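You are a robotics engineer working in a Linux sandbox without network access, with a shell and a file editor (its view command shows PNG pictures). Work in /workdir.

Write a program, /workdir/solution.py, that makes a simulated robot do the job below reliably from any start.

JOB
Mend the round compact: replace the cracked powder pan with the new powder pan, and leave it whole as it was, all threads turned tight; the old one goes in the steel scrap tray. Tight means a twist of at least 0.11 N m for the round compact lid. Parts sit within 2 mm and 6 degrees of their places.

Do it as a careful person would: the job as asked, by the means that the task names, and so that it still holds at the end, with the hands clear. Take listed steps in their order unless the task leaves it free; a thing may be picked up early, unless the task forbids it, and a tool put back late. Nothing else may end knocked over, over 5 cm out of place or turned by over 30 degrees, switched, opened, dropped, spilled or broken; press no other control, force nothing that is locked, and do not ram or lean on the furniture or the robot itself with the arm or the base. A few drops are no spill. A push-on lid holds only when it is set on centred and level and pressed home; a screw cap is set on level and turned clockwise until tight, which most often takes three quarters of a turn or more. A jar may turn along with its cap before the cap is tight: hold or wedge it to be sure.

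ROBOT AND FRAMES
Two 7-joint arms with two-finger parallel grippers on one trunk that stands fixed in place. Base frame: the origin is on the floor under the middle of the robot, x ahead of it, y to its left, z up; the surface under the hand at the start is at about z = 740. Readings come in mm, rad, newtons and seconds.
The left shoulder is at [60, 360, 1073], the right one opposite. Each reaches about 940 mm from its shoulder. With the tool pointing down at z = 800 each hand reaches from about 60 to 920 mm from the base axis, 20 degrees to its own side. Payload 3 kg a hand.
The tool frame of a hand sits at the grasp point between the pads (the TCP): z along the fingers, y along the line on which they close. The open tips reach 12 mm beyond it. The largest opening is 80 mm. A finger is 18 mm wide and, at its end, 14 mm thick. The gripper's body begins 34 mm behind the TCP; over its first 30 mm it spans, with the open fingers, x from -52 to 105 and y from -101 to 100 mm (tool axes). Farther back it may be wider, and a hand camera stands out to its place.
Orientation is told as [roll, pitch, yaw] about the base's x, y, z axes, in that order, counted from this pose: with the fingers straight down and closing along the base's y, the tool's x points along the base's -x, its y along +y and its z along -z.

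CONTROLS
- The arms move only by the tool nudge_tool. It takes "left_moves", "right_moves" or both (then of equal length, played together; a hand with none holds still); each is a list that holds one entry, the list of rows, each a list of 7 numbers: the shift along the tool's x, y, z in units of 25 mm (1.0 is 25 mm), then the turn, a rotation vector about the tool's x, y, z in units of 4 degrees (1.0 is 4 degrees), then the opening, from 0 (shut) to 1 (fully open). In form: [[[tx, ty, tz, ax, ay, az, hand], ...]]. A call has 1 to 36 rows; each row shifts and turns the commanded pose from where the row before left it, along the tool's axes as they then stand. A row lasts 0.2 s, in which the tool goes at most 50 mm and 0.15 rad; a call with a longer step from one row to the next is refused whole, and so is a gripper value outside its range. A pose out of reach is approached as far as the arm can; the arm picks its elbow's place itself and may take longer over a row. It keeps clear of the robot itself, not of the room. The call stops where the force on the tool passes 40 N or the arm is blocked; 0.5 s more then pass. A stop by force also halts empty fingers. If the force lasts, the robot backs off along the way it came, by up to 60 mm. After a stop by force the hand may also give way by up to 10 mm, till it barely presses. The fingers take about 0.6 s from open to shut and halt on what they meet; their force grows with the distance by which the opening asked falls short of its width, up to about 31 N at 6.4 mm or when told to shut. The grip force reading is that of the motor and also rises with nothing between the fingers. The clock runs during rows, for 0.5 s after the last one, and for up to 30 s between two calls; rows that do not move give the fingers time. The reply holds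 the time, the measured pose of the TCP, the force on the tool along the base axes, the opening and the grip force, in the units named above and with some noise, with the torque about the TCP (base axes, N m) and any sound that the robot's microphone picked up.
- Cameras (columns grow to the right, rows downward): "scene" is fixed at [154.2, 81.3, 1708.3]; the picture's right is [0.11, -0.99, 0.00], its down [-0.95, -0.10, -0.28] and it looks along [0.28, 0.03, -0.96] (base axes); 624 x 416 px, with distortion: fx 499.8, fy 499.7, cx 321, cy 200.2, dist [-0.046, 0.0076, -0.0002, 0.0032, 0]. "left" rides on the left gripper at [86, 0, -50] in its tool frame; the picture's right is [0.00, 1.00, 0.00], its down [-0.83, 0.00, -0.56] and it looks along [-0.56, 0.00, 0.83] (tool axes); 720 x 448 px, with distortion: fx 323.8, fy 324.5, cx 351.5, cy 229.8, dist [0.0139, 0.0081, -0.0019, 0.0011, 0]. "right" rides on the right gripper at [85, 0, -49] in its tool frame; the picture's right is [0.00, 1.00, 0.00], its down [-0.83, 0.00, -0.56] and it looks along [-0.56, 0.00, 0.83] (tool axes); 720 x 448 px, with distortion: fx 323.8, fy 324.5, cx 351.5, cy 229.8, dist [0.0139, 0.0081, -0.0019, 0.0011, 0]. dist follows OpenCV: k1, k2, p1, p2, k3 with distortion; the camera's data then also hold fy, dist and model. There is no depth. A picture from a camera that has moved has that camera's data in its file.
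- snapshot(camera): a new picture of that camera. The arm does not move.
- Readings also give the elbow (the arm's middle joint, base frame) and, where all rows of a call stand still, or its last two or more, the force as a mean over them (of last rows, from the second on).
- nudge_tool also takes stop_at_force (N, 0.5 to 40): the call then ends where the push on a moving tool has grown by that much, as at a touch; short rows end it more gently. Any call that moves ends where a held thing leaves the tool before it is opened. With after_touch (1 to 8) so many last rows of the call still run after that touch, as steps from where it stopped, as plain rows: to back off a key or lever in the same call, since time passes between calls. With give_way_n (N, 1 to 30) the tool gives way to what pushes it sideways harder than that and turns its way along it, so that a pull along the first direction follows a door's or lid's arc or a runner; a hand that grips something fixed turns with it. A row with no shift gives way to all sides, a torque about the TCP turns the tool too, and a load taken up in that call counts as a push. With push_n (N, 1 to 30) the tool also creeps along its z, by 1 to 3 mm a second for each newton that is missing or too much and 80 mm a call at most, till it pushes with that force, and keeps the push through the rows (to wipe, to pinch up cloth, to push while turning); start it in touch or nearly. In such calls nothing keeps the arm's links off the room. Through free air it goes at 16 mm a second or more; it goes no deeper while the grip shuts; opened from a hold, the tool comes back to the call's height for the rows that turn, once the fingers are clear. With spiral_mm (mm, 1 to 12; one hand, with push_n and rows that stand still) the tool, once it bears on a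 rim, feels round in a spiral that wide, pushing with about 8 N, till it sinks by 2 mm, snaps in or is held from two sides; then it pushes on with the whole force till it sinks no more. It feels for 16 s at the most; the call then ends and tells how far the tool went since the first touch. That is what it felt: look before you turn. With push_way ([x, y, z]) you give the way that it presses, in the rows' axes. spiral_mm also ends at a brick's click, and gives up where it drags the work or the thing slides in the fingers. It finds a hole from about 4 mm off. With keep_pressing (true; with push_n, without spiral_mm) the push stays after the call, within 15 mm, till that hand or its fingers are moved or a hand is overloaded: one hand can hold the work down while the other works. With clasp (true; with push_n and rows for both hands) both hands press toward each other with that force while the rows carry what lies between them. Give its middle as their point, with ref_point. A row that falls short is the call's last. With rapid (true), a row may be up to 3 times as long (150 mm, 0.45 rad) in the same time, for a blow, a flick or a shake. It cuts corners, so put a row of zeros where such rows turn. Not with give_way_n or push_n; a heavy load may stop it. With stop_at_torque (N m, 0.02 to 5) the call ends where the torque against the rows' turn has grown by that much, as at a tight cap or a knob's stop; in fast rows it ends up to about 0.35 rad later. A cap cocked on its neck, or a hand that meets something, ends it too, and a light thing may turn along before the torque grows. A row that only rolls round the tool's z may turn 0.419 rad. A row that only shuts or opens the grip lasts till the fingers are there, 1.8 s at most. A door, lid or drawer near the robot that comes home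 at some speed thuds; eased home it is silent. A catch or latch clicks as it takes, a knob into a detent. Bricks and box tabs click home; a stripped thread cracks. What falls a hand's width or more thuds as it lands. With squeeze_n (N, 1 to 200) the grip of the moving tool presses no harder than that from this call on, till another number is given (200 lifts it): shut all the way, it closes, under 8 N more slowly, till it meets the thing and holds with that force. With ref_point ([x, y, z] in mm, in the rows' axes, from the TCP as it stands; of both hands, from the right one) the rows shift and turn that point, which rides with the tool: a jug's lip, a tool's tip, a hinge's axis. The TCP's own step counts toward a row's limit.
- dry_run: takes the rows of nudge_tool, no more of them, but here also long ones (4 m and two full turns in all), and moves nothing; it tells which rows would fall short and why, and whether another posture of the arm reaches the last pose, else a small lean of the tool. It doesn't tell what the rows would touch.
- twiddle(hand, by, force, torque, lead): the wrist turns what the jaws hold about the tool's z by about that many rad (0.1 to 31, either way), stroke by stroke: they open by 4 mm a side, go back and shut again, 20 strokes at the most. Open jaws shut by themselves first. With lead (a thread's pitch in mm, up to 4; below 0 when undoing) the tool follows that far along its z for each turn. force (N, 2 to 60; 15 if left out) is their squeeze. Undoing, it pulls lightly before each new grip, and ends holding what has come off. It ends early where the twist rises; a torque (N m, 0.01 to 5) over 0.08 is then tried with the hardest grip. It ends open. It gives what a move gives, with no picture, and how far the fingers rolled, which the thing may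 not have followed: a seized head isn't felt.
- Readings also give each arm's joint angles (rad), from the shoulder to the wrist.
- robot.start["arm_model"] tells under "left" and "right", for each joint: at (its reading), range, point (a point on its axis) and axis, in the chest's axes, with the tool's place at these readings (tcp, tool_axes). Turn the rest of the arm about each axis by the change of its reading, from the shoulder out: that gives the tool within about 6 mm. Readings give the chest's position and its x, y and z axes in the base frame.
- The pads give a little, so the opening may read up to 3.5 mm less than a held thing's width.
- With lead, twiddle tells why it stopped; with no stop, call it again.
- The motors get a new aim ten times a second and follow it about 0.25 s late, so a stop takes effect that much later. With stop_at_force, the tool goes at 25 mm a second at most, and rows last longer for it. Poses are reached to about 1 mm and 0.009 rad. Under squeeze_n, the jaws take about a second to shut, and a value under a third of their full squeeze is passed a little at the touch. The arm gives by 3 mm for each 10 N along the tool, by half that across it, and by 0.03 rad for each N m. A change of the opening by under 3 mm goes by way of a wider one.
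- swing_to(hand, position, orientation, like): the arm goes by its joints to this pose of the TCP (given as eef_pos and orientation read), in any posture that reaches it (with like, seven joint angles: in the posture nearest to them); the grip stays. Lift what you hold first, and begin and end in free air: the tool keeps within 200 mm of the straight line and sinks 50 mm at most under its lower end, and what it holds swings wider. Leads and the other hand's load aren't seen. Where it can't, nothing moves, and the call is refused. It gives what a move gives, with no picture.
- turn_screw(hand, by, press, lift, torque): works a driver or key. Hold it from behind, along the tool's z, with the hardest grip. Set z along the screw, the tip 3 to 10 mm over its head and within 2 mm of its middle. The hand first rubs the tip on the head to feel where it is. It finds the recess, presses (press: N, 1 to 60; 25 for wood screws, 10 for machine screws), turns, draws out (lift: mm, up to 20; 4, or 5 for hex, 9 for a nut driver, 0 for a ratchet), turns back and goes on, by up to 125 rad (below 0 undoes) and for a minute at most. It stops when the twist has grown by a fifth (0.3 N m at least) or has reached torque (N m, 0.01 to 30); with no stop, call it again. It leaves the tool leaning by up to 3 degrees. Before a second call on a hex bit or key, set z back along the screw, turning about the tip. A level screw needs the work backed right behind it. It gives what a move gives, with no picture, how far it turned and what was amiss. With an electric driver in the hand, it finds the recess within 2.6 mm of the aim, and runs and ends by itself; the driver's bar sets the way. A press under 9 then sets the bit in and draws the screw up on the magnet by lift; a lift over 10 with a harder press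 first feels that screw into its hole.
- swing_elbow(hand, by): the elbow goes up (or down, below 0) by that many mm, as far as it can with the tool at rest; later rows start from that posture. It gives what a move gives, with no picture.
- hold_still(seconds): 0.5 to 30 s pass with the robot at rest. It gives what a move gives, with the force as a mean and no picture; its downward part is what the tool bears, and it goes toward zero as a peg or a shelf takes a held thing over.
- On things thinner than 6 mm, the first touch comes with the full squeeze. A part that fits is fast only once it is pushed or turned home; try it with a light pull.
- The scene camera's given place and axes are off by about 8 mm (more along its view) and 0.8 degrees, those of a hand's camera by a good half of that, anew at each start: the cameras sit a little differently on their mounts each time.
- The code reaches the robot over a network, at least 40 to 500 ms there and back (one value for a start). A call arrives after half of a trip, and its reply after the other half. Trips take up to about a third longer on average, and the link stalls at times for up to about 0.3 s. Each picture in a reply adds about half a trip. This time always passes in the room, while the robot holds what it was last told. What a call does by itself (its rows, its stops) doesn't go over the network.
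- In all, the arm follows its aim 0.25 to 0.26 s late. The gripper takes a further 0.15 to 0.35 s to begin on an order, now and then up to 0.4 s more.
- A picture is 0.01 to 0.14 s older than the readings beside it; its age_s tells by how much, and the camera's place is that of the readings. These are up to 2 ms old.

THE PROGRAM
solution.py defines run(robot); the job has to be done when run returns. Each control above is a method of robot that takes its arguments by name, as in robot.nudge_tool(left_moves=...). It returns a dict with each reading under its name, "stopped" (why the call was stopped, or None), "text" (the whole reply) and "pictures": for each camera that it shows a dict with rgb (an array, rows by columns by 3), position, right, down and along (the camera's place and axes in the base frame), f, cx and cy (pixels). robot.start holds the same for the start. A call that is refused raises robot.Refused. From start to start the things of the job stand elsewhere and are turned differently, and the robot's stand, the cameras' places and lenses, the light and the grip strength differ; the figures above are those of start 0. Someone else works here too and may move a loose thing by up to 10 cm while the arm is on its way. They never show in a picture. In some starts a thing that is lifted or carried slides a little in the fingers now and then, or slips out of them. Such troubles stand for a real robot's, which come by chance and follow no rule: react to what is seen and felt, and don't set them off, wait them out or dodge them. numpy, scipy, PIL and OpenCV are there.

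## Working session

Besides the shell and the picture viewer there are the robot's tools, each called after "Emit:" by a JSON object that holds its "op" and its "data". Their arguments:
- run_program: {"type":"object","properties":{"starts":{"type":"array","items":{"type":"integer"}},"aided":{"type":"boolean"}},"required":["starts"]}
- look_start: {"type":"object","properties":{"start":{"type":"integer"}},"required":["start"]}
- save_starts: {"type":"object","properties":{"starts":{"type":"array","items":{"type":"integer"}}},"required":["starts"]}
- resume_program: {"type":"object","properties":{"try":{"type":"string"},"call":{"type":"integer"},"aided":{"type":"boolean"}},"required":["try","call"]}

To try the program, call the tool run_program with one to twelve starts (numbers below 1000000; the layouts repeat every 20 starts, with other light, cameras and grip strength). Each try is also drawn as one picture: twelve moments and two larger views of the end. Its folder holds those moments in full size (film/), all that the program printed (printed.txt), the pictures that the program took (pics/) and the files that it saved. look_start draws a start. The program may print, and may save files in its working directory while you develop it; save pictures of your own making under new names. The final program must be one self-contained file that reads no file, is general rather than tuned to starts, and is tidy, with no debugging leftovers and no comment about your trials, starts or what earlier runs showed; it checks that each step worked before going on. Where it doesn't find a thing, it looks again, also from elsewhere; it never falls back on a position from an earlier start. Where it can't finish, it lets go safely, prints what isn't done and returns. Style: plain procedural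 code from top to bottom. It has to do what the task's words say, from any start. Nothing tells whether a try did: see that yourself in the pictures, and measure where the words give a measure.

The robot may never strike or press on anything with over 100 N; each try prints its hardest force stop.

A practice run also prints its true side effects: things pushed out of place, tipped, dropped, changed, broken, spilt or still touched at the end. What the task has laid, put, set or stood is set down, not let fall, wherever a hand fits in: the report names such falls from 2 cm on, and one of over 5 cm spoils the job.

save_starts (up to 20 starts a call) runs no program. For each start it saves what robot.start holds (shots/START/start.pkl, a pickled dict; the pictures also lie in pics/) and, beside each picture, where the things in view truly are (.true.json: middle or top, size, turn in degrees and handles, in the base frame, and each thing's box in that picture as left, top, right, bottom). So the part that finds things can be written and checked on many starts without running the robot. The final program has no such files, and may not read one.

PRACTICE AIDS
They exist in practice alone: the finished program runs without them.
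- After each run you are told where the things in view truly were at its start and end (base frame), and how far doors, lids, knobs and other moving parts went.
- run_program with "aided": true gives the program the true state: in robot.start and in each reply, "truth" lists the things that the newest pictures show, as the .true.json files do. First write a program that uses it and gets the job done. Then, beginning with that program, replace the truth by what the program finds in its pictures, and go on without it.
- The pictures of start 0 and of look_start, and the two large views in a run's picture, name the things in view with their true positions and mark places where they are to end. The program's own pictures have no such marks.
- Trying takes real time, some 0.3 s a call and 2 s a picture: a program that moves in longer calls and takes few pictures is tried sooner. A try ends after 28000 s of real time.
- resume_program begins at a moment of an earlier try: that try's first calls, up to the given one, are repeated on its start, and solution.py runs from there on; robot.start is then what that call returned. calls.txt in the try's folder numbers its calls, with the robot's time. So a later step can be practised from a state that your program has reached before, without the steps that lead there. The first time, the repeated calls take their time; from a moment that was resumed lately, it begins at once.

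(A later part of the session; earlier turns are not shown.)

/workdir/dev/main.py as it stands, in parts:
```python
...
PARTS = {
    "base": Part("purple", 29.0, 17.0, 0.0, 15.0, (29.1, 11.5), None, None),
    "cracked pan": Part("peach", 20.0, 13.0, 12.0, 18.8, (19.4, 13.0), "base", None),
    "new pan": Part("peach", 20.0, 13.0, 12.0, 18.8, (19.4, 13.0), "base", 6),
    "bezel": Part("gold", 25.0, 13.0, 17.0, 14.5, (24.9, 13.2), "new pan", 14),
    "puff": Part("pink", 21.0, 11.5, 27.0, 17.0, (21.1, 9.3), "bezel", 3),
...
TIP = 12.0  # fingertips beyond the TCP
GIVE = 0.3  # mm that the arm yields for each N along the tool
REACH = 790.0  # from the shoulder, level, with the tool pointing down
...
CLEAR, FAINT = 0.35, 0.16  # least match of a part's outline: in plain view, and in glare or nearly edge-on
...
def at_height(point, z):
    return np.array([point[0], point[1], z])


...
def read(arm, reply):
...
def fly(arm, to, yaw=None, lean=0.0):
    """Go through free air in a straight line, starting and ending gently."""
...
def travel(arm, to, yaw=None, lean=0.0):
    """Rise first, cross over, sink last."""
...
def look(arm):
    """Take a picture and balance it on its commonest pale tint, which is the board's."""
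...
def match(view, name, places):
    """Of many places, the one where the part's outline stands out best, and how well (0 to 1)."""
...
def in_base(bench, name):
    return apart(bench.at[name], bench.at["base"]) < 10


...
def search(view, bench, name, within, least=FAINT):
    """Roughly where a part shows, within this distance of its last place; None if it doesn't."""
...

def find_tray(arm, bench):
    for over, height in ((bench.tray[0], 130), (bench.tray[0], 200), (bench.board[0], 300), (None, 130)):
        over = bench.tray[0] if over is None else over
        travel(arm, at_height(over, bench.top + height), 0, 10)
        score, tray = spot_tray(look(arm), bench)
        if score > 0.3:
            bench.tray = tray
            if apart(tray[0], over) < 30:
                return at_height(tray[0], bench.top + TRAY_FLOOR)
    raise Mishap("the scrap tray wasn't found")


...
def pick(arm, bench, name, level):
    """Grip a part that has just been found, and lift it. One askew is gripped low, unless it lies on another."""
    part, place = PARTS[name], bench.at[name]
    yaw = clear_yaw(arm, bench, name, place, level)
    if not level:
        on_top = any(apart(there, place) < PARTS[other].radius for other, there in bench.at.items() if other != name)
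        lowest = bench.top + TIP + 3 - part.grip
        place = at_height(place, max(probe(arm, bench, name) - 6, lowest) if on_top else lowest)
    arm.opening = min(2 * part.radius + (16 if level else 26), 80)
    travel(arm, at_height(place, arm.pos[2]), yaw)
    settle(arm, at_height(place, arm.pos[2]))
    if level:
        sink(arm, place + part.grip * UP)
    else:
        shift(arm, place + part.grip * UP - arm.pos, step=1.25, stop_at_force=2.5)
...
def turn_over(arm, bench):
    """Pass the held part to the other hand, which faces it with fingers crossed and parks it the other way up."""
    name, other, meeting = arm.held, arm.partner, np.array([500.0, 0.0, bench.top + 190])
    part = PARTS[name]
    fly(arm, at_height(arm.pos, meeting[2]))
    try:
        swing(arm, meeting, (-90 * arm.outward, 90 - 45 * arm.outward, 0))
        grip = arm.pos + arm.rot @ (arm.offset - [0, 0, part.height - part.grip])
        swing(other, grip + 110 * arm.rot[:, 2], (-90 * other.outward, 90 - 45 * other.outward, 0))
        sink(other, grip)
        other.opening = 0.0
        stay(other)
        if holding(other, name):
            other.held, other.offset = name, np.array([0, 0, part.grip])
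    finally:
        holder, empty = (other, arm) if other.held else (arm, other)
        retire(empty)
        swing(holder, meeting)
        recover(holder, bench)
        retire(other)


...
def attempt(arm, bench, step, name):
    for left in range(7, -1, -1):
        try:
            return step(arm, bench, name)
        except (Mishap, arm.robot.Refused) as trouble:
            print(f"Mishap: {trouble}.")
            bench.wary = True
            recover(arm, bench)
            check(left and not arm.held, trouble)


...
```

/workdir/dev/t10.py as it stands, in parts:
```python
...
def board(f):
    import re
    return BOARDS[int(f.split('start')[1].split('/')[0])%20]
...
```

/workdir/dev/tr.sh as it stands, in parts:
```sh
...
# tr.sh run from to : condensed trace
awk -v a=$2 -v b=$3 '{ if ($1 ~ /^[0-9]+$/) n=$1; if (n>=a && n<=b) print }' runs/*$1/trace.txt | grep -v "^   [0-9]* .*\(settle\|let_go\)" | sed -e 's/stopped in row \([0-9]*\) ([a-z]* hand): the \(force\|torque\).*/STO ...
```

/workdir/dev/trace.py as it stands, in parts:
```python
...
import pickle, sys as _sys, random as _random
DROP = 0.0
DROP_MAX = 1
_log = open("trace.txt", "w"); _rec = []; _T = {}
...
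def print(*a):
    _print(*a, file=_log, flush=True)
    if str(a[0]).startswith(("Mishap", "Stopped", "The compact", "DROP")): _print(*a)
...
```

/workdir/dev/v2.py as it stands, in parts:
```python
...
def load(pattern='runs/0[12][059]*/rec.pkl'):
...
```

```bash
cd /workdir; python3 - <<'E'
s=open('dev/main.py').read()
def rep(a,b):
    global s
    assert s.count(a)==1,(s.count(a),a)
    s=s.replace(a,b)
rep('''GIVE = 0.3 ''','''LOW_GRIP = TIP + 3  # TCP over a part's foot when it is gripped as deep as can be
GIVE = 0.3 ''')
rep('''bench.top + TIP + 3 - part.grip''','''bench.top + LOW_GRIP - part.grip''')
rep('''    part = PARTS[name]
    fly(arm, at_height(arm.pos, meeting[2]))''','''    fly(arm, at_height(arm.pos, meeting[2]))''')
rep('''[0, 0, part.height - part.grip])''','''[0, 0, PARTS[name].height - LOW_GRIP])''')
rep('''np.array([0, 0, part.grip])''','''np.array([0, 0, LOW_GRIP])''')
rep('''def find_tray(arm, bench):''','''def look_round(arm, bench):
    """From high up, see where the parts that lie about have got to."""
    travel(arm, at_height(bench.board[0], bench.top + 300), 0, 20)
    view = look(arm)
    for name in PARTS:
        if not in_base(bench, name) and search(view, bench, name, 15, CLEAR) is None:
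            guess = search(view, bench, name, 140, CLEAR)
            if guess is not None:
                bench.at[name] = at_height(guess, bench.top)


def find_tray(arm, bench):''')
rep('''        try:
            return step(arm, bench, name)
''','''        try:
            if bench.wary:
                look_round(arm, bench)
            return step(arm, bench, name)
''')
open('dev/main.py','w').write(s)
E
awk 'length>120' dev/main.py; cp dev/main.py dev/main_v5.py
cat dev/main.py dev/trace.py | sed 's/^DROP = 0.0/DROP = 0.4/; s/^DROP_MAX = 1/DROP_MAX = 1/' > solution.py
```

```text
(no output)
```

Emit:
{"op": "run_program", "data": {"starts": [140,143,144,147,148,149,150,152,154,155,157,158], "aided": true}}

```text
start 140: the program ran to its end; ended at 1236 s after 663 calls; force stops 0; side effects: none; picture: runs/041_start140/film.png
truly, at the start (base frame, mm): round compact base middle [388.0, 12.0, 760.0], turned -129.0 degrees; new powder pan middle [397.0, 104.0, 758.0], turned 2.0 degrees; round compact lid middle [388.0, 12.0, 780.0], turned -129.0 degrees; scrap tray top [504.0, 231.0, 756.0], turned -90.0 degrees; steel scrap tray middle [504.0, 231.0, 759.0], turned -90.0 degrees; compact leaflet middle [739.0, 70.0, 873.0], turned -96.0 degrees; repairs work board middle [434.0, 66.0, 746.0], turned -90.0 degrees
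truly, at the end (base frame, mm): round compact base middle [409.0, -45.0, 760.0], turned -137.0 degrees; round compact lid middle [409.0, -45.0, 780.0], turned -9.0 degrees; cracked powder pan middle [504.0, 229.0, 762.0], turned 156.0 degrees; scrap tray top [504.0, 231.0, 756.0], turned -90.0 degrees; steel scrap tray middle [504.0, 231.0, 759.0], turned -90.0 degrees; repairs work board middle [434.0, 66.0, 746.0], turned -90.0 degrees; compact leaflet middle [739.0, 70.0, 873.0], turned -96.0 degrees; pink face cloth middle [356.0, -665.0, 761.0]; black sock tray middle [585.0, -425.0, 757.0], turned -90.0 degrees; white guest towel middle [546.0, -650.0, 757.0]
Mishap: the lid slipped in the fingers or out of them.
DROP lid [402.0, -44.0, 789.0] tilt 19 call 77
Mishap: the bezel slipped in the fingers or out of them.
DROP bezel [344.0, -4.0, 758.0] tilt 180 call 171
Mishap: the new pan slipped in the fingers or out of them.
DROP new pan [431.0, 30.0, 758.0] tilt 0 call 278
Mishap: the bezel stands 4.2 mm too high.
Mishap: something is in the hand's way.
Mishap: the puff slipped in the fingers or out of them.
DROP puff [468.0, -26.0, 757.0] tilt 0 call 475
The compact is mended and the cracked pan is in the scrap tray.

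start 143: the program ran to its end; ended at 779 s after 388 calls; force stops 0; side effects: none; picture: runs/041_start143/film.png
truly, at the start (base frame, mm): round compact base middle [456.0, 24.0, 760.0], turned -50.0 degrees; new powder pan middle [309.0, -133.0, 758.0], turned 121.0 degrees; round compact lid middle [456.0, 24.0, 780.0], turned -50.0 degrees; scrap tray top [435.0, 159.0, 756.0], turned 144.0 degrees; steel scrap tray middle [435.0, 159.0, 759.0], turned 144.0 degrees; compact leaflet middle [774.0, -18.0, 873.0], turned -77.0 degrees; repairs work board middle [431.0, 74.0, 746.0], turned -94.0 degrees; black sock tray middle [585.0, -475.0, 757.0], turned -90.0 degrees
truly, at the end (base frame, mm): round compact base middle [466.0, 20.0, 760.0], turned -53.0 degrees; round compact lid middle [466.0, 20.0, 780.0], turned 15.0 degrees; cracked powder pan middle [437.0, 143.0, 762.0], turned -52.0 degrees; scrap tray top [435.0, 158.0, 756.0], turned 145.0 degrees; steel scrap tray middle [435.0, 158.0, 759.0], turned 145.0 degrees; repairs work board middle [432.0, 73.0, 746.0], turned -94.0 degrees; compact leaflet middle [774.0, -18.0, 873.0], turned -77.0 degrees; black sock tray middle [585.0, -475.0, 757.0], turned -90.0 degrees; pink face cloth middle [356.0, -715.0, 761.0]; white guest towel middle [546.0, -700.0, 757.0]
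Mishap: the cracked pan slipped in the fingers or out of them.
DROP cracked pan [436.0, 143.0, 762.0] tilt 0 call 143
Mishap: the lid slipped in the fingers or out of them.
DROP lid [397.0, -23.0, 768.0] tilt 0 call 295
The compact is mended and the cracked pan is in the scrap tray.

start 144: the program ran to its end; ended at 1076 s after 526 calls; force stops 0; side effects: none; picture: runs/041_start144/film.png
truly, at the start (base frame, mm): round compact base middle [570.0, -99.0, 760.0], turned -112.0 degrees; new powder pan middle [653.0, -89.0, 758.0], turned -99.0 degrees; round compact lid middle [570.0, -99.0, 780.0], turned -112.0 degrees; scrap tray top [662.0, 136.0, 756.0], turned -94.0 degrees; steel scrap tray middle [662.0, 136.0, 759.0], turned -94.0 degrees; black sock tray middle [735.0, -525.0, 757.0], turned -90.0 degrees; repairs work board middle [581.0, -24.0, 746.0], turned -94.0 degrees
truly, at the end (base frame, mm): round compact base middle [583.0, -111.0, 760.0], turned -115.0 degrees; round compact lid middle [583.0, -111.0, 780.0], turned 74.0 degrees; cracked powder pan middle [662.0, 138.0, 762.0], turned 178.0 degrees; scrap tray top [662.0, 135.0, 756.0], turned -94.0 degrees; steel scrap tray middle [662.0, 135.0, 759.0], turned -94.0 degrees; repairs work board middle [581.0, -25.0, 746.0], turned -94.0 degrees; compact leaflet middle [933.0, 17.0, 873.0], turned -92.0 degrees; pink face cloth middle [506.0, -765.0, 761.0]
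Mishap: the cracked pan slipped in the fingers or out of them.
DROP cracked pan [600.0, -31.0, 758.0] tilt 0 call 129
Mishap: the bezel slipped in the fingers or out of them.
DROP bezel [632.0, -48.0, 758.0] tilt 0 call 226
Mishap: the puff slipped in the fingers or out of them.
DROP puff [616.0, -104.0, 770.0] tilt 47 call 293
Mishap: the lid slipped in the fingers or out of them.
DROP lid [541.0, -144.0, 781.0] tilt 33 call 399
The compact is mended and the cracked pan is in the scrap tray.

start 147: the program ran to its end; ended at 1006 s after 546 calls; force stops 0; side effects: none; picture: runs/041_start147/film.png
truly, at the start (base frame, mm): round compact base middle [437.0, -19.0, 760.0], turned -95.0 degrees; new powder pan middle [416.0, -190.0, 758.0], turned -81.0 degrees; round compact lid middle [437.0, -19.0, 780.0], turned -95.0 degrees; scrap tray top [561.0, -46.0, 756.0], turned -47.0 degrees; steel scrap tray middle [561.0, -46.0, 759.0], turned -47.0 degrees; repairs work board middle [491.0, -57.0, 746.0], turned -91.0 degrees; compact leaflet middle [793.0, -36.0, 873.0], turned -91.0 degrees; black sock tray middle [635.0, -475.0, 757.0], turned -90.0 degrees
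truly, at the end (base frame, mm): round compact base middle [442.0, -12.0, 760.0], turned -97.0 degrees; new powder pan middle [442.0, -12.0, 770.0], turned -71.0 degrees; round compact lid middle [442.0, -12.0, 780.0], turned -58.0 degrees; cracked powder pan middle [560.0, -46.0, 762.0], turned -90.0 degrees; scrap tray top [561.0, -46.0, 756.0], turned -47.0 degrees; steel scrap tray middle [561.0, -46.0, 759.0], turned -47.0 degrees; repairs work board middle [491.0, -57.0, 746.0], turned -91.0 degrees; compact leaflet middle [793.0, -36.0, 873.0], turned -91.0 degrees
Mishap: the lid slipped in the fingers or out of them.
DROP lid [408.0, 73.0, 768.0] tilt 0 call 78
Mishap: the puff slipped in the fingers or out of them.
DROP puff [477.0, 38.0, 757.0] tilt 0 call 115
Mishap: the bezel slipped in the fingers or out of them.
DROP bezel [392.0, -80.0, 758.0] tilt 0 call 188
Mishap: the new pan slipped in the fingers or out of them.
DROP new pan [472.0, 17.0, 758.0] tilt 0 call 271
The compact is mended and the cracked pan is in the scrap tray.

start 148: the program ran to its end; ended at 1146 s after 537 calls; force stops 0; side effects: none; picture: runs/041_start148/film.png
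truly, at the start (base frame, mm): round compact base middle [645.0, -150.0, 760.0], turned -46.0 degrees; new powder pan middle [504.0, -288.0, 758.0], turned 9.0 degrees; round compact lid middle [645.0, -150.0, 780.0], turned -46.0 degrees; scrap tray top [596.0, -9.0, 756.0], turned 12.0 degrees; steel scrap tray middle [596.0, -9.0, 759.0], turned 12.0 degrees; repairs work board middle [584.0, -67.0, 746.0], turned -86.0 degrees; compact leaflet middle [922.0, -47.0, 873.0], turned -91.0 degrees; black sock tray middle [735.0, -525.0, 757.0], turned -90.0 degrees
truly, at the end (base frame, mm): round compact base middle [652.0, -142.0, 760.0], turned -47.0 degrees; round compact lid middle [652.0, -142.0, 780.0], turned 5.0 degrees; cracked powder pan middle [594.0, -9.0, 762.0], turned -73.0 degrees; scrap tray top [596.0, -8.0, 756.0], turned 12.0 degrees; steel scrap tray middle [596.0, -8.0, 759.0], turned 12.0 degrees; repairs work board middle [584.0, -66.0, 746.0], turned -86.0 degrees; compact leaflet middle [922.0, -47.0, 873.0], turned -91.0 degrees
Mishap: the puff slipped in the fingers or out of them.
DROP puff [651.0, -156.0, 787.0] tilt 13 call 87
Mishap: the new pan slipped in the fingers or out of them.
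DROP new pan [698.0, -149.0, 758.0] tilt 0 call 218
Mishap: the bezel slipped in the fingers or out of them.
DROP bezel [673.0, -177.0, 771.0] tilt 33 call 308
Mishap: the lid slipped in the fingers or out of them.
DROP lid [569.0, -161.0, 768.0] tilt 0 call 438
The compact is mended and the cracked pan is in the scrap tray.

start 149: the program ran to its end; ended at 1040 s after 551 calls; force stops 0; side effects: none; picture: runs/041_start149/film.png
truly, at the start (base frame, mm): round compact base middle [459.0, -77.0, 760.0], turned -42.0 degrees; new powder pan middle [380.0, -64.0, 758.0], turned 177.0 degrees; round compact lid middle [459.0, -77.0, 780.0], turned -42.0 degrees; scrap tray top [423.0, 57.0, 756.0], turned -54.0 degrees; black sock tray middle [635.0, -475.0, 757.0], turned -90.0 degrees; compact leaflet middle [826.0, 34.0, 873.0], turned -71.0 degrees; repairs work board middle [477.0, -22.0, 746.0], turned -89.0 degrees; steel scrap tray middle [423.0, 57.0, 759.0], turned -54.0 degrees
truly, at the end (base frame, mm): round compact base middle [468.0, -69.0, 760.0], turned -46.0 degrees; new powder pan middle [469.0, -69.0, 770.0], turned 169.0 degrees; round compact lid middle [468.0, -69.0, 780.0], turned 7.0 degrees; cracked powder pan middle [429.0, 46.0, 762.0], turned -53.0 degrees; scrap tray top [423.0, 58.0, 756.0], turned -54.0 degrees; steel scrap tray middle [423.0, 58.0, 759.0], turned -54.0 degrees; repairs work board middle [477.0, -22.0, 746.0], turned -89.0 degrees; compact leaflet middle [826.0, 34.0, 873.0], turned -71.0 degrees
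Mishap: the lid slipped in the fingers or out of them.
DROP lid [421.0, -177.0, 768.0] tilt 0 call 68
Mishap: the puff slipped in the fingers or out of them.
DROP puff [505.0, -110.0, 757.0] tilt 0 call 103
Mishap: the bezel slipped in the fingers or out of them.
DROP bezel [484.0, -63.0, 773.0] tilt 40 call 168
Mishap: the cracked pan slipped in the fingers or out of them.
DROP cracked pan [429.0, 46.0, 762.0] tilt 0 call 231
Mishap: the new pan slipped in the fingers or out of them.
DROP new pan [486.0, -73.0, 775.0] tilt 0 call 279
The compact is mended and the cracked pan is in the scrap tray.

start 150: the program ran to its end; ended at 1037 s after 541 calls; force stops 0; side effects: none; picture: runs/041_start150/film.png
truly, at the start (base frame, mm): round compact base middle [350.0, -7.0, 760.0], turned -105.0 degrees; new powder pan middle [444.0, -18.0, 758.0], turned 178.0 degrees; round compact lid middle [350.0, -7.0, 780.0], turned -105.0 degrees; scrap tray top [510.0, 201.0, 756.0], turned -93.0 degrees; steel scrap tray middle [510.0, 201.0, 759.0], turned -93.0 degrees; compact leaflet middle [771.0, 80.0, 873.0], turned -93.0 degrees; black sock tray middle [585.0, -475.0, 757.0], turned -90.0 degrees; repairs work board middle [432.0, 40.0, 746.0], turned -93.0 degrees
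truly, at the end (base frame, mm): round compact base middle [355.0, -14.0, 760.0], turned -106.0 degrees; round compact lid middle [355.0, -14.0, 780.0], turned -69.0 degrees; cracked powder pan middle [510.0, 204.0, 762.0], turned 177.0 degrees; scrap tray top [510.0, 203.0, 756.0], turned -93.0 degrees; steel scrap tray middle [510.0, 203.0, 759.0], turned -93.0 degrees; repairs work board middle [432.0, 39.0, 746.0], turned -93.0 degrees; compact leaflet middle [771.0, 80.0, 873.0], turned -93.0 degrees; black sock tray middle [585.0, -475.0, 757.0], turned -90.0 degrees; pink face cloth middle [356.0, -715.0, 761.0]; white guest towel middle [546.0, -700.0, 757.0]
Mishap: the cracked pan slipped in the fingers or out of them.
DROP cracked pan [483.0, 166.0, 768.0] tilt 17 call 136
Mishap: the new pan slipped in the fingers or out of them.
DROP new pan [419.0, 1.0, 758.0] tilt 0 call 236
Mishap: the puff slipped in the fingers or out of them.
DROP puff [368.0, 78.0, 757.0] tilt 0 call 363
Mishap: the lid slipped in the fingers or out of them.
DROP lid [374.0, -99.0, 768.0] tilt 0 call 441
The compact is mended and the cracked pan is in the scrap tray.

start 152: the program ran to its end; ended at 764 s after 390 calls; force stops 0; side effects: none; picture: runs/041_start152/film.png
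truly, at the start (base frame, mm): round compact base middle [361.0, 5.0, 760.0], turned -53.0 degrees; new powder pan middle [404.0, -149.0, 758.0], turned -136.0 degrees; round compact lid middle [361.0, 5.0, 780.0], turned -53.0 degrees; scrap tray top [501.0, 124.0, 756.0], turned -17.0 degrees; compact leaflet middle [829.0, 103.0, 873.0], turned -105.0 degrees; steel scrap tray middle [501.0, 124.0, 759.0], turned -17.0 degrees; repairs work board middle [478.0, 44.0, 746.0], turned -91.0 degrees; black sock tray middle [635.0, -375.0, 757.0], turned -90.0 degrees
truly, at the end (base frame, mm): round compact base middle [367.0, -2.0, 760.0], turned -54.0 degrees; round compact lid middle [367.0, -2.0, 780.0], turned -2.0 degrees; cracked powder pan middle [472.0, 110.0, 762.0], turned -48.0 degrees; scrap tray top [502.0, 123.0, 756.0], turned -17.0 degrees; steel scrap tray middle [502.0, 123.0, 759.0], turned -17.0 degrees; repairs work board middle [479.0, 44.0, 746.0], turned -91.0 degrees; pink face cloth middle [406.0, -615.0, 761.0]; compact leaflet middle [829.0, 103.0, 873.0], turned -105.0 degrees; white guest towel middle [596.0, -600.0, 757.0]; black sock tray middle [635.0, -375.0, 757.0], turned -90.0 degrees
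Mishap: the puff slipped in the fingers or out of them.
DROP puff [370.0, 75.0, 757.0] tilt 0 call 91
Mishap: the bezel slipped in the fingers or out of them.
DROP bezel [385.0, 144.0, 758.0] tilt 0 call 127
Mishap: the cracked pan slipped in the fingers or out of them.
DROP cracked pan [472.0, 110.0, 762.0] tilt 0 call 162
The compact is mended and the cracked pan is in the scrap tray.

start 154: the program ran to its end; ended at 1230 s after 634 calls; force stops 0; side effects: none; picture: runs/041_start154/film.png
truly, at the start (base frame, mm): round compact base middle [577.0, -130.0, 760.0], turned -31.0 degrees; new powder pan middle [473.0, -50.0, 758.0], turned -22.0 degrees; round compact lid middle [577.0, -130.0, 780.0], turned -31.0 degrees; scrap tray top [547.0, 95.0, 756.0], turned -168.0 degrees; compact leaflet middle [857.0, 106.0, 873.0], turned -90.0 degrees; steel scrap tray middle [547.0, 95.0, 759.0], turned -168.0 degrees; repairs work board middle [541.0, 16.0, 746.0], turned -89.0 degrees; black sock tray middle [685.0, -425.0, 757.0], turned -90.0 degrees
truly, at the end (base frame, mm): round compact base middle [586.0, -126.0, 760.0], turned -31.0 degrees; powder puff middle [584.0, -126.0, 785.0], turned -31.0 degrees; gold bezel middle [586.0, -126.0, 776.0], turned -172.0 degrees; round compact lid middle [586.0, -126.0, 780.0], turned 21.0 degrees; cracked powder pan middle [543.0, 92.0, 762.0], turned -125.0 degrees; scrap tray top [547.0, 95.0, 756.0], turned -168.0 degrees; steel scrap tray middle [547.0, 95.0, 759.0], turned -168.0 degrees; repairs work board middle [541.0, 17.0, 746.0], turned -89.0 degrees; compact leaflet middle [857.0, 106.0, 873.0], turned -90.0 degrees
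Mishap: the lid slipped in the fingers or out of them.
DROP lid [626.0, -55.0, 768.0] tilt 0 call 67
Mishap: the puff slipped in the fingers or out of them.
DROP puff [519.0, -145.0, 757.0] tilt 180 call 100
Mishap: the cracked pan slipped in the fingers or out of them.
DROP cracked pan [571.0, -78.0, 758.0] tilt 0 call 240
Mishap: the bezel slipped in the fingers or out of them.
DROP bezel [649.0, -123.0, 758.0] tilt 180 call 351
Mishap: the bezel stands 4.7 mm too high.
The compact is mended and the cracked pan is in the scrap tray.

start 155: the program ran to its end; ended at 926 s after 482 calls; force stops 0; side effects: none; picture: runs/041_start155/film.png
truly, at the start (base frame, mm): round compact base middle [474.0, 72.0, 760.0], turned -121.0 degrees; new powder pan middle [482.0, -42.0, 758.0], turned -42.0 degrees; round compact lid middle [474.0, 72.0, 780.0], turned -121.0 degrees; scrap tray top [496.0, 215.0, 756.0], turned -116.0 degrees; steel scrap tray middle [496.0, 215.0, 759.0], turned -116.0 degrees; repairs work board middle [474.0, 131.0, 746.0], turned -89.0 degrees; black sock tray middle [635.0, -375.0, 757.0], turned -90.0 degrees; compact leaflet middle [820.0, 145.0, 873.0], turned -83.0 degrees
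truly, at the end (base frame, mm): round compact base middle [485.0, 68.0, 760.0], turned -124.0 degrees; round compact lid middle [485.0, 68.0, 780.0], turned -86.0 degrees; cracked powder pan middle [495.0, 214.0, 762.0], turned -103.0 degrees; scrap tray top [496.0, 214.0, 756.0], turned -116.0 degrees; steel scrap tray middle [496.0, 214.0, 759.0], turned -116.0 degrees; repairs work board middle [474.0, 131.0, 746.0], turned -89.0 degrees; compact leaflet middle [820.0, 145.0, 873.0], turned -83.0 degrees; pink face cloth middle [406.0, -615.0, 761.0]; white guest towel middle [596.0, -600.0, 757.0]; black sock tray middle [635.0, -375.0, 757.0], turned -90.0 degrees
Mishap: the bezel slipped in the fingers or out of them.
DROP bezel [441.0, 95.0, 770.0] tilt 31 call 111
Mishap: the puff slipped in the fingers or out of them.
DROP puff [532.0, 73.0, 757.0] tilt 0 call 284
Mishap: the lid slipped in the fingers or out of them.
DROP lid [558.0, 56.0, 768.0] tilt 0 call 383
The compact is mended and the cracked pan is in the scrap tray.

start 157: the program ran to its end; ended at 1134 s after 455 calls; force stops 0; side effects: none; picture: runs/041_start157/film.png
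truly, at the start (base frame, mm): round compact base middle [377.0, 29.0, 760.0], turned -109.0 degrees; new powder pan middle [515.0, -26.0, 758.0], turned -12.0 degrees; round compact lid middle [377.0, 29.0, 780.0], turned -109.0 degrees; scrap tray top [514.0, 163.0, 756.0], turned -92.0 degrees; compact leaflet middle [734.0, -88.0, 873.0], turned -88.0 degrees; repairs work board middle [438.0, 1.0, 746.0], turned -92.0 degrees; steel scrap tray middle [514.0, 163.0, 759.0], turned -92.0 degrees; black sock tray middle [585.0, -475.0, 757.0], turned -90.0 degrees
truly, at the end (base frame, mm): round compact base middle [382.0, 26.0, 760.0], turned -101.0 degrees; new powder pan middle [515.0, -26.0, 758.0], turned -12.0 degrees; powder puff middle [342.0, 122.0, 757.0], turned -129.0 degrees; gold bezel middle [427.0, -74.0, 777.0], turned -178.0 degrees; round compact lid middle [373.0, -76.0, 768.0], turned -59.0 degrees; cracked powder pan middle [382.0, 26.0, 770.0], turned -101.0 degrees; scrap tray top [514.0, 163.0, 756.0], turned -92.0 degrees; repairs work board middle [438.0, 1.0, 746.0], turned -92.0 degrees; steel scrap tray middle [514.0, 163.0, 759.0], turned -92.0 degrees; compact leaflet middle [737.0, -88.0, 873.0], turned -89.0 degrees; black sock tray middle [585.0, -475.0, 757.0], turned -90.0 degrees; pink face cloth middle [356.0, -715.0, 761.0]; white guest towel middle [546.0, -700.0, 757.0]
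Mishap: the lid slipped in the fingers or out of them.
Mishap: the arm was stopped on its way.
Mishap: the lid slipped in the fingers or out of them.
DROP lid [388.0, -26.0, 781.0] tilt 33 call 126
Mishap: the puff slipped in the fingers or out of them.
DROP puff [382.0, 28.0, 785.0] tilt 2 call 177
Mishap: the bezel slipped in the fingers or out of them.
DROP bezel [428.0, -49.0, 773.0] tilt 40 call 230
Mishap: the fingers closed to 0 mm, which isn't the bezel.
Mishap: the fingers closed to 2 mm, which isn't the bezel.
Mishap: the fingers closed to 12 mm, which isn't the bezel.
Mishap: the bezel wasn't found.
Mishap: the fingers closed to 0 mm, which isn't the bezel.
Mishap: the fingers closed to 1 mm, which isn't the bezel.
Mishap: the fingers closed to 1 mm, which isn't the bezel.
Stopped: the fingers closed to 1 mm, which isn't the bezel. Not done: take off the bezel, put the cracked pan in the tray, put in the new pan, snap on the bezel, put in the puff, screw the lid tight, see that the cracked pan is still in the tray.

start 158: the program ran to its end; ended at 1035 s after 549 calls; force stops 0; side effects: none; picture: runs/041_start158/film.png
truly, at the start (base frame, mm): round compact base middle [614.0, -108.0, 760.0], turned -95.0 degrees; new powder pan middle [540.0, -30.0, 758.0], turned -137.0 degrees; round compact lid middle [614.0, -108.0, 780.0], turned -95.0 degrees; scrap tray top [614.0, -255.0, 756.0], turned -109.0 degrees; steel scrap tray middle [614.0, -255.0, 759.0], turned -109.0 degrees; black sock tray middle [735.0, -525.0, 757.0], turned -90.0 degrees; repairs work board middle [579.0, -76.0, 746.0], turned -90.0 degrees; compact leaflet middle [886.0, 70.0, 873.0], turned -96.0 degrees
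truly, at the end (base frame, mm): round compact base middle [625.0, -107.0, 760.0], turned -92.0 degrees; gold bezel middle [625.0, -107.0, 776.0], turned 173.0 degrees; round compact lid middle [625.0, -107.0, 780.0], turned -140.0 degrees; cracked powder pan middle [613.0, -256.0, 762.0], turned -62.0 degrees; scrap tray top [614.0, -255.0, 756.0], turned -109.0 degrees; steel scrap tray middle [614.0, -255.0, 759.0], turned -109.0 degrees; repairs work board middle [579.0, -76.0, 746.0], turned -90.0 degrees; black sock tray middle [735.0, -525.0, 757.0], turned -90.0 degrees; compact leaflet middle [886.0, 70.0, 873.0], turned -96.0 degrees
Mishap: the bezel slipped in the fingers or out of them.
DROP bezel [607.0, -61.0, 767.0] tilt 22 call 114
Mishap: the puff slipped in the fingers or out of them.
DROP puff [525.0, -132.0, 757.0] tilt 0 call 288
Mishap: the lid slipped in the fingers or out of them.
DROP lid [731.0, -115.0, 768.0] tilt 180 call 367
The compact is mended and the cracked pan is in the scrap tray.
```

```bash
cd /workdir; cat > dev/t12.py <<'E'
import sys,glob,re,numpy as np
for f in sorted(sum((glob.glob(g) for g in sys.argv[1:]),[])):
    L=open(f).read().split('\n'); last={}; out=None; T={}
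    for l in L:
        m=re.match(r'\s+truth (.*) \[(.*)\] tilt (\d+)',l)
        if m: T[m[1]]=(np.array(m[2].split(','),float),int(m[3]))
        m=re.match(r'\s+note (.*?) \[(.*?)\]',l)
        if m: last[m[1]]=np.array(m[2].split(),float)
        if 'close>' in l and 'seat>carry' in l and 'puff' in last: out=(last['puff']-last['bezel'])[:2].round(1), (T['powder puff'][0]-T['gold bezel'][0]), T['powder puff'][1]
    print(f[5:17],*(out or []),end=' | ')
E
python3 dev/t12.py 'runs/041*/trace.txt' 'runs/034*/trace.txt' | fold -w 200; echo; grep -n "truth.*base" runs/041_start140/trace.txt | head; grep "truth.*\(puff\|base\|bezel\)" runs/041_start154/trace.txt | tail -8
```

```text
034_start112 [ 0.3 -0.5] [1. 0. 9.] 0 | 034_start113 [ 0.1 -0.5] [ 0. -1.  9.] 0 | 034_start114 [0.2 0.4] [0. 1. 9.] 0 | 034_start115 [-0.2 -0.2] [-1.  0.  9.] 0 | 034_start116 [0.5 0.1] [1. 0. 9.] 0 
| 034_start117 [0.  0.1] [ 1. -1.  9.] 0 | 034_start118 [-0.2  0.5] [-1.  0.  9.] 0 | 034_start119 [0.7 0.1] [1. 0. 9.] 0 | 034_start122 [ 0.2 -0.4] [ 0. -1.  9.] 0 | 034_start124 [0.  0.4] [0. 1. 9.]
 0 | 034_start125 [0.6 0.6] [1. 1. 9.] 0 | 034_start128 [ 0.7 -0.5] [0. 0. 9.] 0 | 041_start140 [0.9 0.9] [1. 1. 9.] 0 | 041_start143 [0.7 0. ] [1. 0. 9.] 0 | 041_start144 [1.4 0.5] [2. 1. 9.] 0 | 041
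_start147 [-0.2 -0.3] [0. 0. 9.] 0 | 041_start148 [0.5 0.2] [0. 0. 9.] 0 | 041_start149 [ 0.6 -0.7] [1. 0. 9.] 0 | 041_start150 [-0.8 -0.2] [-1.  0.  9.] 0 | 041_start152 [-0.3  0.3] [-1.  0.  9.] 0 |
 041_start154 [-0.8  0.7] [-1.  1.  9.] 0 | 041_start155 [ 0.2 -0.4] [0. 0. 9.] 0 | 041_start157 | 041_start158 [-0.4 -0.2] [-1.  0.  9.] 0 | 
3:      truth round compact base [388.0, 12.0, 760.0] tilt 0
87:      truth round compact base [401.0, -38.0, 760.0] tilt 0
502:      truth round compact base [405.0, -39.0, 760.0] tilt 0
708:      truth round compact base [406.0, -40.0, 760.0] tilt 0
730:      truth round compact base [407.0, -42.0, 760.0] tilt 0
747:      truth round compact base [409.0, -45.0, 760.0] tilt 0
      truth powder puff [579.0, -127.0, 785.0] tilt 4
      truth gold bezel [581.0, -128.0, 776.0] tilt 0
      truth round compact base [583.0, -128.0, 760.0] tilt 0
      truth powder puff [581.0, -127.0, 785.0] tilt 3
      truth gold bezel [583.0, -128.0, 776.0] tilt 0
      truth round compact base [586.0, -126.0, 760.0] tilt 0
      truth powder puff [584.0, -126.0, 785.0] tilt 3
      truth gold bezel [586.0, -126.0, 776.0] tilt 0
```

```bash
cd /workdir; awk '{ if ($1 ~ /^[0-9]+$/) n=$1; if (n>=490) print }' runs/041_start154/trace.txt | grep -v "settle\|let_go\|travel>fly" | sed -e 's/stopped in row \([0-9]*\).*/STOP\1/; s/take_off>//; s/feel_top>touch>shift//; s/ T [-0-9.]* w/ w/' | cut -c1-140 | head -90
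```

```text
   490 put_in>lies_level>find>look picture 62
      note puff [ 478.2 -152.2  752.2] err [ 0.2 -0.2  0.2]
   492 put_in>lies_level>probe>feel_top>sink>shift 961.8 [478.5, -152.2, 817.0] 0 F [-0.1, 0.2, -0.1] w 25.7 0.0
   495 put_in>lies_level>probe> 971.2 [477.9, -151.9, 775.1] 0 F [-0.1, 0.1, -0.5] w 25.8 0.1 STOP35
   496 put_in>lies_level>probe>fly 972.6 [477.4, -152.7, 835.9] 0 F [0.7, 0.5, -0.1] w 25.7 0.1
   498 put_in>sits_right>find>look picture 63
      note bezel [ 579.7 -128.8  769.2] err [-0.3  0.2  0.2]
   500 put_in>seat>find>look picture 64
      note puff [ 477.8 -151.9  752.2] err [-0.2  0.1  0.2]
   507 put_in>seat>pick>sink>shift 988.5 [476.9, -151.6, 768.5] 0 F [0.4, 0.6, 0.9] w 57.9 0.0
   512 put_in>seat>pick>stay 993.7 [478.2, -152.2, 768.9] 0 F [-0.4, -0.4, -1.1] w 40.3 23.9
   513 put_in>seat>pick>fly 995.1 [477.9, -152.0, 808.4] 0 F [0.8, -0.6, -0.9] w 40.3 24.3
      truth powder puff [635.0, -130.0, 799.0] tilt 0
      in hand puff [-0. -0. -0.] tilt 0
   515 put_in>seat>find>look picture 65
      note bezel [ 579.9 -128.8  769.2] err [-0.1  0.2  0.2]
   518 put_in>seat>sink>shift 1004.8 [580.5, -129.0, 801.8] 65 F [-0.4, 0.2, -0.9] w 40.3 23.9
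   520 put_in>seat>touch>shift 1007.7 [579.0, -127.4, 796.2] 65 F [-0.4, -0.1, 0.5] w 40.3 23.5 STOP7
   521 put_in>seat>press>stay 1009.3 [579.2, -127.3, 796.0] 65 F [-0.6, -0.2, 3.0] w 40.3 23.7
      truth powder puff [579.0, -128.0, 785.0] tilt 0
   527 put_in>seat>release>look picture 66
   528 put_in>seat>release>fly 1017.0 [579.7, -126.8, 837.6] 65 F [-0.4, -0.7, -0.4] w 58.4 0.1
   530 put_in>sits_right>find>look picture 67
      note puff [ 579.1 -128.3  779.2] err [ 0.1 -0.3  0.2]
   532 put_in>sits_right>feel_top>sink>shift 1025.2 [578.2, -126.8, 807.3] 0 F [0.2, 0.3, -0.2] w 26.5 0.1
   536 put_in>sits_right> 1029.9 [579.2, -128.4, 802.7] 0 F [-0.3, -0.5, 0.2] w 26.5 0.1 STOP8
   539 look_round>look picture 68
   542 close>put_in>lies_level>find>look picture 69
      note lid [625.7 -55.3 752.2] err [-0.3 -0.3  0.2]
   544 close>put_in>lies_level>probe>feel_top>sink>shift 1045.9 [625.7, -54.9, 836.9] 45 F [-0.8, 0.3, 0.3] w 26.5 0.1
   545 close>put_in>lies_level>probe> 1053.8 [626.1, -54.4, 796.2] 45 F [0.5, 0.2, -0.4] w 26.6 0.1 STOP36
   546 close>put_in>lies_level>probe>fly 1055.0 [625.6, -55.7, 837.2] 45 F [0.5, -0.1, -1.1] w 26.8 0.1
   548 close>put_in>sits_right>find>look picture 70
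      note puff [ 578.7 -128.4  779.2] err [-0.3 -0.4  0.2]
   550 close>put_in>sits_right>feel_top>sink>shift 1062.2 [579.4, -127.2, 807.9] 0 F [-0.5, 0.8, 0.1] w 26.8 0.0
   553 close>put_in>sits_right> 1066.0 [578.8, -128.2, 802.6] 0 F [-0.7, -0.5, 0.0] w 26.8 0.1 STOP8
   556 close>put_in>seat>find>look picture 71
      note lid [626.1 -55.2 752.2] err [ 0.1 -0.2  0.2]
   560 close>put_in>seat>pick>sink>shift 1077.9 [626.4, -54.7, 775.9] 0 F [-1.1, -0.5, 0.5] w 74.4 0.0
   561 close>put_in>seat>pick>stay 1079.5 [626.4, -54.7, 775.9] 0 F [0.9, 0.1, -1.1] w 58.2 23.8
   562 close>put_in>seat>pick>fly 1081.1 [627.4, -56.5, 822.3] 0 F [-0.6, -0.4, 0.2] w 58.2 23.6
      truth round compact lid [634.0, -127.0, 814.0] tilt 1
      in hand lid [ 0. -0.  0.] tilt 1
   564 close>put_in>seat>find>look picture 72
      note puff [ 579.1 -128.1  779.2] err [ 0.1 -0.1  0.2]
   567 close>put_in>seat>sink>shift 1087.2 [579.3, -128.0, 818.2] 0 F [0.3, 0.3, 0.2] w 58.2 24.1
   569 close>put_in>seat>touch>shift 1093.1 [579.2, -128.2, 792.0] 0 F [-0.3, -0.3, 0.7] w 58.2 23.8 STOP23
   570 close>put_in>seat>press>stay 1094.8 [579.5, -128.1, 791.8] 0 F [-1.8, -0.3, 6.5] w 58.2 24.3
      truth powder puff [577.0, -127.0, 786.0] tilt 4
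      truth round compact lid [579.0, -128.0, 784.0] tilt 0
   576 close>put_in>seat>release>look picture 73
   577 close>put_in>seat>release>fly 1102.2 [578.9, -127.1, 837.8] 0 F [0.6, 0.1, 0.6] w 75.5 0.2
   579 close>put_in>sits_right>find>look picture 74
      note lid [ 579.3 -128.3  768. ] err [ 0.3 -0.3 -0. ]
   580 close>stand_on_lid>fly 1105.0 [580.7, -128.7, 837.4] 0 F [1.1, -0.1, -0.7] w 75.5 0.1
   583 close>stand_on_lid>feel_top>sink>shift 1118.5 [579.3, -128.8, 819.6] -136 F [0.8, 0.3, 0.2] w 26.0 0.1
   585 close>stand_on_lid> 1121.6 [579.7, -128.3, 812.2] -137 F [0.1, -0.6, 0.3] w 26.0 0.0 STOP8
   586 close>press>stay 1123.3 [580.0, -128.1, 811.8] -137 F [-2.1, -1.0, 16.7] w 26.0 0.5
   587 close>roll 1128.7 [580.8, -127.1, 810.4] 13 F [-1.6, 0.4, 13.1] w 26.3 0.8
   588 close>ease>shift 1129.5 [580.7, -127.4, 810.6] 14 F [0.9, 1.8, 4.3] w 26.0 0.1
      truth round compact base [581.0, -128.0, 760.0] tilt 0
      truth powder puff [579.0, -127.0, 785.0] tilt 4
      truth gold bezel [581.0, -128.0, 776.0] tilt 0
      truth round compact lid [581.0, -128.0, 782.0] tilt 0
   591 close>sits_right>find>look picture 75
      note lid [ 580.7 -127.9  766.8] err [-0.3  0.1  0.8]
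   592 close>stand_on_lid>fly 1133.8 [580.9, -129.2, 837.7] 0 F [-0.1, -0.7, 0.6] w 26.0 0.0
   595 close>stand_on_lid>feel_top>sink>shift 1147.0 [580.2, -126.8, 816.5] -140 F [0.8, -0.4, 0.9] w 26.0 0.0
   601 close>stand_on_lid> 1153.5 [580.8, -128.6, 810.6] -140 F [1.3, 1.1, 0.5] w 26.0 0.1 STOP8
   602 close>press>stay 1155.1 [582.0, -128.2, 810.4] -140 F [-4.2, -3.0, 16.5] w 25.9 0.6
   603 close>roll 1160.5 [582.9, -126.5, 809.0] 11 F [-0.1, 2.1, 13.5] w 26.3 0.4
   604 close>ease>shift 1161.6 [582.9, -126.6, 809.1] 11 F [1.3, 1.7, 6.0] w 26.2 0.2
      truth round compact base [583.0, -128.0, 760.0] tilt 0
      truth new powder pan [582.0, -128.0, 770.0] tilt 0
      truth powder puff [581.0, -127.0, 785.0] tilt 3
      truth gold bezel [583.0, -128.0, 776.0] tilt 0
      truth round compact lid [583.0, -128.0, 781.0] tilt 0
   607 close>sits_right>find>look picture 76
      note lid [ 582.6 -128.   765.3] err [-0.4  0.   0.3]
   608 close>stand_on_lid>fly 1165.7 [583.1, -127.9, 837.3] 0 F [-0.1, 0.8, -0.6] w 26.0 0.1
   611 close>stand_on_lid>feel_top>sink>shift 1179.2 [584.1, -128.8, 815.9] -142 F [-1.1, 0.0, -0.1] w 26.0 0.1
   613 close>stand_on_lid> 1182.1 [581.9, -127.4, 809.5] -142 F [-0.4, 0.2, 1.0] w 25.8 0.4 STOP7
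   614 close>press>stay 1183.8 [582.7, -127.2, 809.0] -141 F [-3.7, 0.2, 15.3] w 26.1 1.5
   615 close>roll 1187.1 [584.4, -126.9, 808.6] 112 F [0.5, -0.8, 2.0] w 26.1 0.4 STOP14
   616 close>press>stay 1188.7 [585.6, -126.3, 808.0] 112 F [-8.0, -3.8, 30.4] w 26.4 0.9
   617 close>roll 1193.0 [587.2, -126.6, 808.2] 97 F [-1.0, -0.3, 3.5] w 26.2 0.7 STOP13
   618 close>ease>shift 1193.8 [587.9, -126.1, 808.7] 97 F [-0.1, -0.6, 0.5] w 25.8 0.0
      truth round compact base [586.0, -126.0, 760.0] tilt 0
      truth new powder pan [585.0, -126.0, 770.0] tilt 0
      truth powder puff [584.0, -126.0, 785.0] tilt 3
```

```bash
cd /workdir; cat > dev/t13.py <<'E'
import sys,glob,pickle,numpy as np
for f in sorted(sum((glob.glob(g) for g in sys.argv[1:]),[])):
    try: R=pickle.load(open(f,'rb'))
    except Exception: continue
    if not R or 'tag' not in R[0]: continue
    out=[]; seen=False
    for a,r in zip(R,R[1:]):
        T=r['truth']; l,b=T.get('round compact lid'),T.get('round compact base')
        if not l or not b or 'powder puff' not in T or 'powder puff' not in a['truth']: continue
        if np.linalg.norm(np.subtract(l['centre'],b['centre'])[:2])>3 or l['centre'][2]>786: continue
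        for k in ('powder puff','gold bezel','new powder pan'):
            if k in T and k in a['truth'] and T[k] is not a['truth'][k] and T[k]!=a['truth'][k] and abs(T[k]['centre'][2]-758)>5:
                out.append((k.split()[-1],np.subtract(T[k]['centre'],l['centre'])[:2].astype(int).tolist(),T[k]['tilt']))
    if out: print(f[5:17],*out[-5:])
E
python3 dev/t13.py 'runs/0[234]*/rec.pkl' | cut -c1-200 | tail -70
```

```text
026_start1/r ('pan', [1, 0], 0) ('pan', [0, 0], 0) ('pan', [0, 0], 0)
029_start10/ ('pan', [0, -1], 0) ('pan', [0, 0], 0) ('pan', [0, -1], 0)
029_start12/ ('pan', [0, 0], 0) ('pan', [0, 1], 0) ('pan', [1, 0], 0)
029_start13/ ('pan', [0, 0], 0) ('pan', [0, 0], 0) ('pan', [0, 0], 0)
029_start8/r ('pan', [0, 0], 0) ('pan', [0, 0], 0) ('pan', [1, 0], 0)
029_start9/r ('pan', [0, 0], 0) ('pan', [0, 0], 0) ('pan', [1, 0], 0)
030_start11/ ('pan', [1, 1], 0) ('pan', [0, 0], 0) ('pan', [1, 1], 0)
030_start14/ ('pan', [0, 0], 0) ('pan', [-1, 0], 0) ('pan', [0, 0], 0)
030_start15/ ('pan', [0, -1], 0) ('pan', [0, -1], 0) ('pan', [0, 0], 0)
030_start16/ ('pan', [1, 0], 0) ('pan', [0, 0], 0) ('pan', [0, 0], 0)
030_start17/ ('pan', [0, 0], 0) ('pan', [0, 0], 0) ('pan', [0, 1], 0)
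030_start18/ ('pan', [0, 0], 0) ('pan', [0, 0], 0) ('pan', [0, -1], 0)
030_start19/ ('pan', [0, 0], 0) ('pan', [0, -1], 0) ('pan', [0, 0], 0)
030_start4/r ('pan', [0, 0], 0) ('pan', [-1, -1], 0) ('pan', [-1, 0], 0)
031_start22/ ('pan', [0, 0], 0) ('pan', [0, -1], 0) ('pan', [0, 0], 0)
031_start26/ ('pan', [0, 0], 0) ('pan', [0, 0], 0) ('pan', [-1, 0], 0)
031_start31/ ('pan', [0, 1], 0) ('pan', [0, 0], 0) ('pan', [0, 0], 0)
032_start20/ ('pan', [0, 0], 0) ('bezel', [0, 0], 0) ('pan', [0, 0], 0) ('bezel', [0, 0], 0) ('pan', [0, 0], 0)
032_start21/ ('bezel', [0, 0], 0) ('pan', [0, 0], 0) ('puff', [0, 0], 0) ('bezel', [0, 0], 0) ('pan', [0, 0], 0)
032_start23/ ('pan', [0, 0], 0) ('pan', [0, 0], 0) ('pan', [0, 0], 0)
033_start100 ('pan', [0, 0], 0) ('pan', [0, 0], 0) ('pan', [1, 0], 0)
033_start101 ('pan', [-1, 1], 0) ('pan', [0, 1], 0) ('pan', [0, 0], 0)
033_start102 ('pan', [0, 0], 0) ('pan', [0, 0], 0) ('pan', [0, 1], 0)
033_start103 ('pan', [0, -1], 0) ('pan', [0, 0], 0) ('pan', [1, -1], 0)
033_start104 ('pan', [0, -1], 0) ('pan', [0, 0], 0)
033_start105 ('pan', [0, 0], 0) ('pan', [-1, 0], 0) ('pan', [0, 1], 0)
033_start106 ('pan', [0, 0], 0) ('pan', [0, 0], 0) ('pan', [0, 0], 0)
033_start107 ('pan', [0, 0], 0) ('pan', [0, 0], 0) ('pan', [0, -1], 0)
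033_start108 ('pan', [0, 0], 0) ('pan', [0, 0], 0) ('pan', [0, 0], 0)
033_start109 ('pan', [-1, 0], 0) ('pan', [0, 0], 0)
033_start110 ('pan', [0, 0], 0) ('pan', [0, 0], 0) ('pan', [0, 0], 0)
033_start111 ('pan', [0, 0], 0) ('pan', [-1, 1], 0) ('pan', [0, 0], 0)
034_start112 ('pan', [1, 0], 0) ('pan', [0, 0], 0) ('pan', [0, 0], 0) ('pan', [0, 0], 0)
034_start113 ('pan', [0, 1], 0) ('pan', [0, 0], 0) ('pan', [0, 0], 0) ('pan', [-1, 0], 0)
034_start114 ('pan', [0, 0], 0) ('pan', [0, 0], 0) ('pan', [0, 0], 0)
034_start115 ('pan', [0, 0], 0) ('pan', [1, 0], 0) ('pan', [0, 0], 0) ('pan', [0, 0], 0)
034_start116 ('pan', [1, 0], 0) ('pan', [0, 0], 0) ('pan', [1, 0], 0) ('pan', [1, 0], 0)
034_start117 ('pan', [0, 0], 0) ('pan', [0, 0], 0) ('pan', [0, 0], 0) ('pan', [0, 0], 0)
034_start118 ('pan', [0, 1], 0) ('pan', [0, 0], 0) ('pan', [0, 0], 0) ('pan', [0, 0], 0)
034_start119 ('bezel', [0, 0], 0) ('pan', [1, 1], 0) ('puff', [1, 0], 0) ('bezel', [0, 0], 0) ('pan', [1, 0], 0)
034_start122 ('pan', [1, 0], 0) ('pan', [0, 0], 0) ('pan', [0, -1], 0) ('pan', [1, -1], 0)
034_start124 ('pan', [0, 1], 0) ('pan', [0, 0], 0) ('pan', [0, 0], 0) ('pan', [0, 0], 0)
034_start125 ('pan', [1, 0], 0) ('pan', [0, 0], 0) ('pan', [0, 0], 0) ('pan', [0, 1], 0)
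034_start128 ('pan', [0, 0], 0) ('pan', [0, 0], 0) ('pan', [0, 0], 0) ('pan', [0, 0], 0)
035_start144 ('pan', [0, 0], 0) ('pan', [0, 0], 0) ('pan', [-1, 0], 0) ('pan', [0, 0], 0)
035_start146 ('pan', [0, 0], 0) ('pan', [0, -1], 0) ('pan', [0, 0], 0)
035_start151 ('pan', [0, 0], 0) ('pan', [1, 0], 0) ('pan', [0, 0], 0) ('pan', [0, 0], 0) ('pan', [0, 0], 0)
035_start156 ('pan', [1, 0], 0) ('pan', [0, 1], 0) ('pan', [0, 0], 0) ('pan', [0, 1], 0)
038_start141 ('pan', [0, -1], 0) ('pan', [0, 0], 0) ('pan', [0, 0], 0) ('pan', [-1, 0], 0)
038_start142 ('pan', [0, 0], 0) ('pan', [0, 1], 0) ('pan', [0, 1], 0) ('pan', [-1, 0], 0)
038_start145 ('pan', [0, 0], 0) ('pan', [0, 1], 0) ('pan', [0, 0], 0) ('pan', [0, 0], 0)
038_start151 ('pan', [-1, 0], 0) ('bezel', [0, 0], 0) ('pan', [0, 1], 0) ('bezel', [0, 0], 0) ('pan', [0, 1], 0)
038_start153 ('pan', [1, 0], 0) ('pan', [0, 0], 0) ('pan', [0, 0], 0) ('pan', [0, 0], 0)
040_start157 ('bezel', [0, 0], 0) ('pan', [0, 1], 0) ('puff', [0, 4], 8) ('bezel', [0, 0], 0) ('pan', [-1, 0], 0)
041_start140 ('pan', [1, -1], 0) ('bezel', [0, 0], 0) ('pan', [0, 0], 0) ('bezel', [0, 0], 0) ('pan', [0, 0], 0)
041_start143 ('pan', [0, 0], 0) ('pan', [0, 1], 0) ('pan', [0, 1], 0) ('pan', [0, 0], 0)
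041_start144 ('pan', [0, 1], 0) ('pan', [0, 1], 0) ('pan', [1, 0], 0)
041_start147 ('pan', [0, 1], 0) ('pan', [0, 0], 0) ('pan', [-1, 1], 0) ('pan', [0, 0], 0)
041_start148 ('pan', [0, 1], 0) ('pan', [0, 1], 0) ('pan', [0, 0], 0)
041_start149 ('pan', [0, 0], 0) ('pan', [0, 1], 0) ('pan', [0, 0], 0) ('pan', [1, 0], 0)
041_start150 ('pan', [0, 0], 0) ('pan', [0, -1], 0) ('pan', [0, 0], 0) ('pan', [0, -1], 0)
041_start152 ('pan', [0, 0], 0) ('pan', [0, 0], 0) ('pan', [0, 0], 0) ('pan', [0, 1], 0)
041_start154 ('bezel', [0, 0], 0) ('pan', [-1, 0], 0) ('puff', [-2, 0], 3) ('bezel', [0, 0], 0) ('pan', [-1, 0], 0)
041_start155 ('pan', [0, 0], 0) ('pan', [0, 1], 0) ('pan', [1, 1], 0) ('pan', [1, 0], 0)
041_start158 ('pan', [0, 1], 0) ('bezel', [0, 0], 0) ('pan', [0, 1], 0) ('bezel', [0, 0], 0) ('pan', [0, 0], 0)
```

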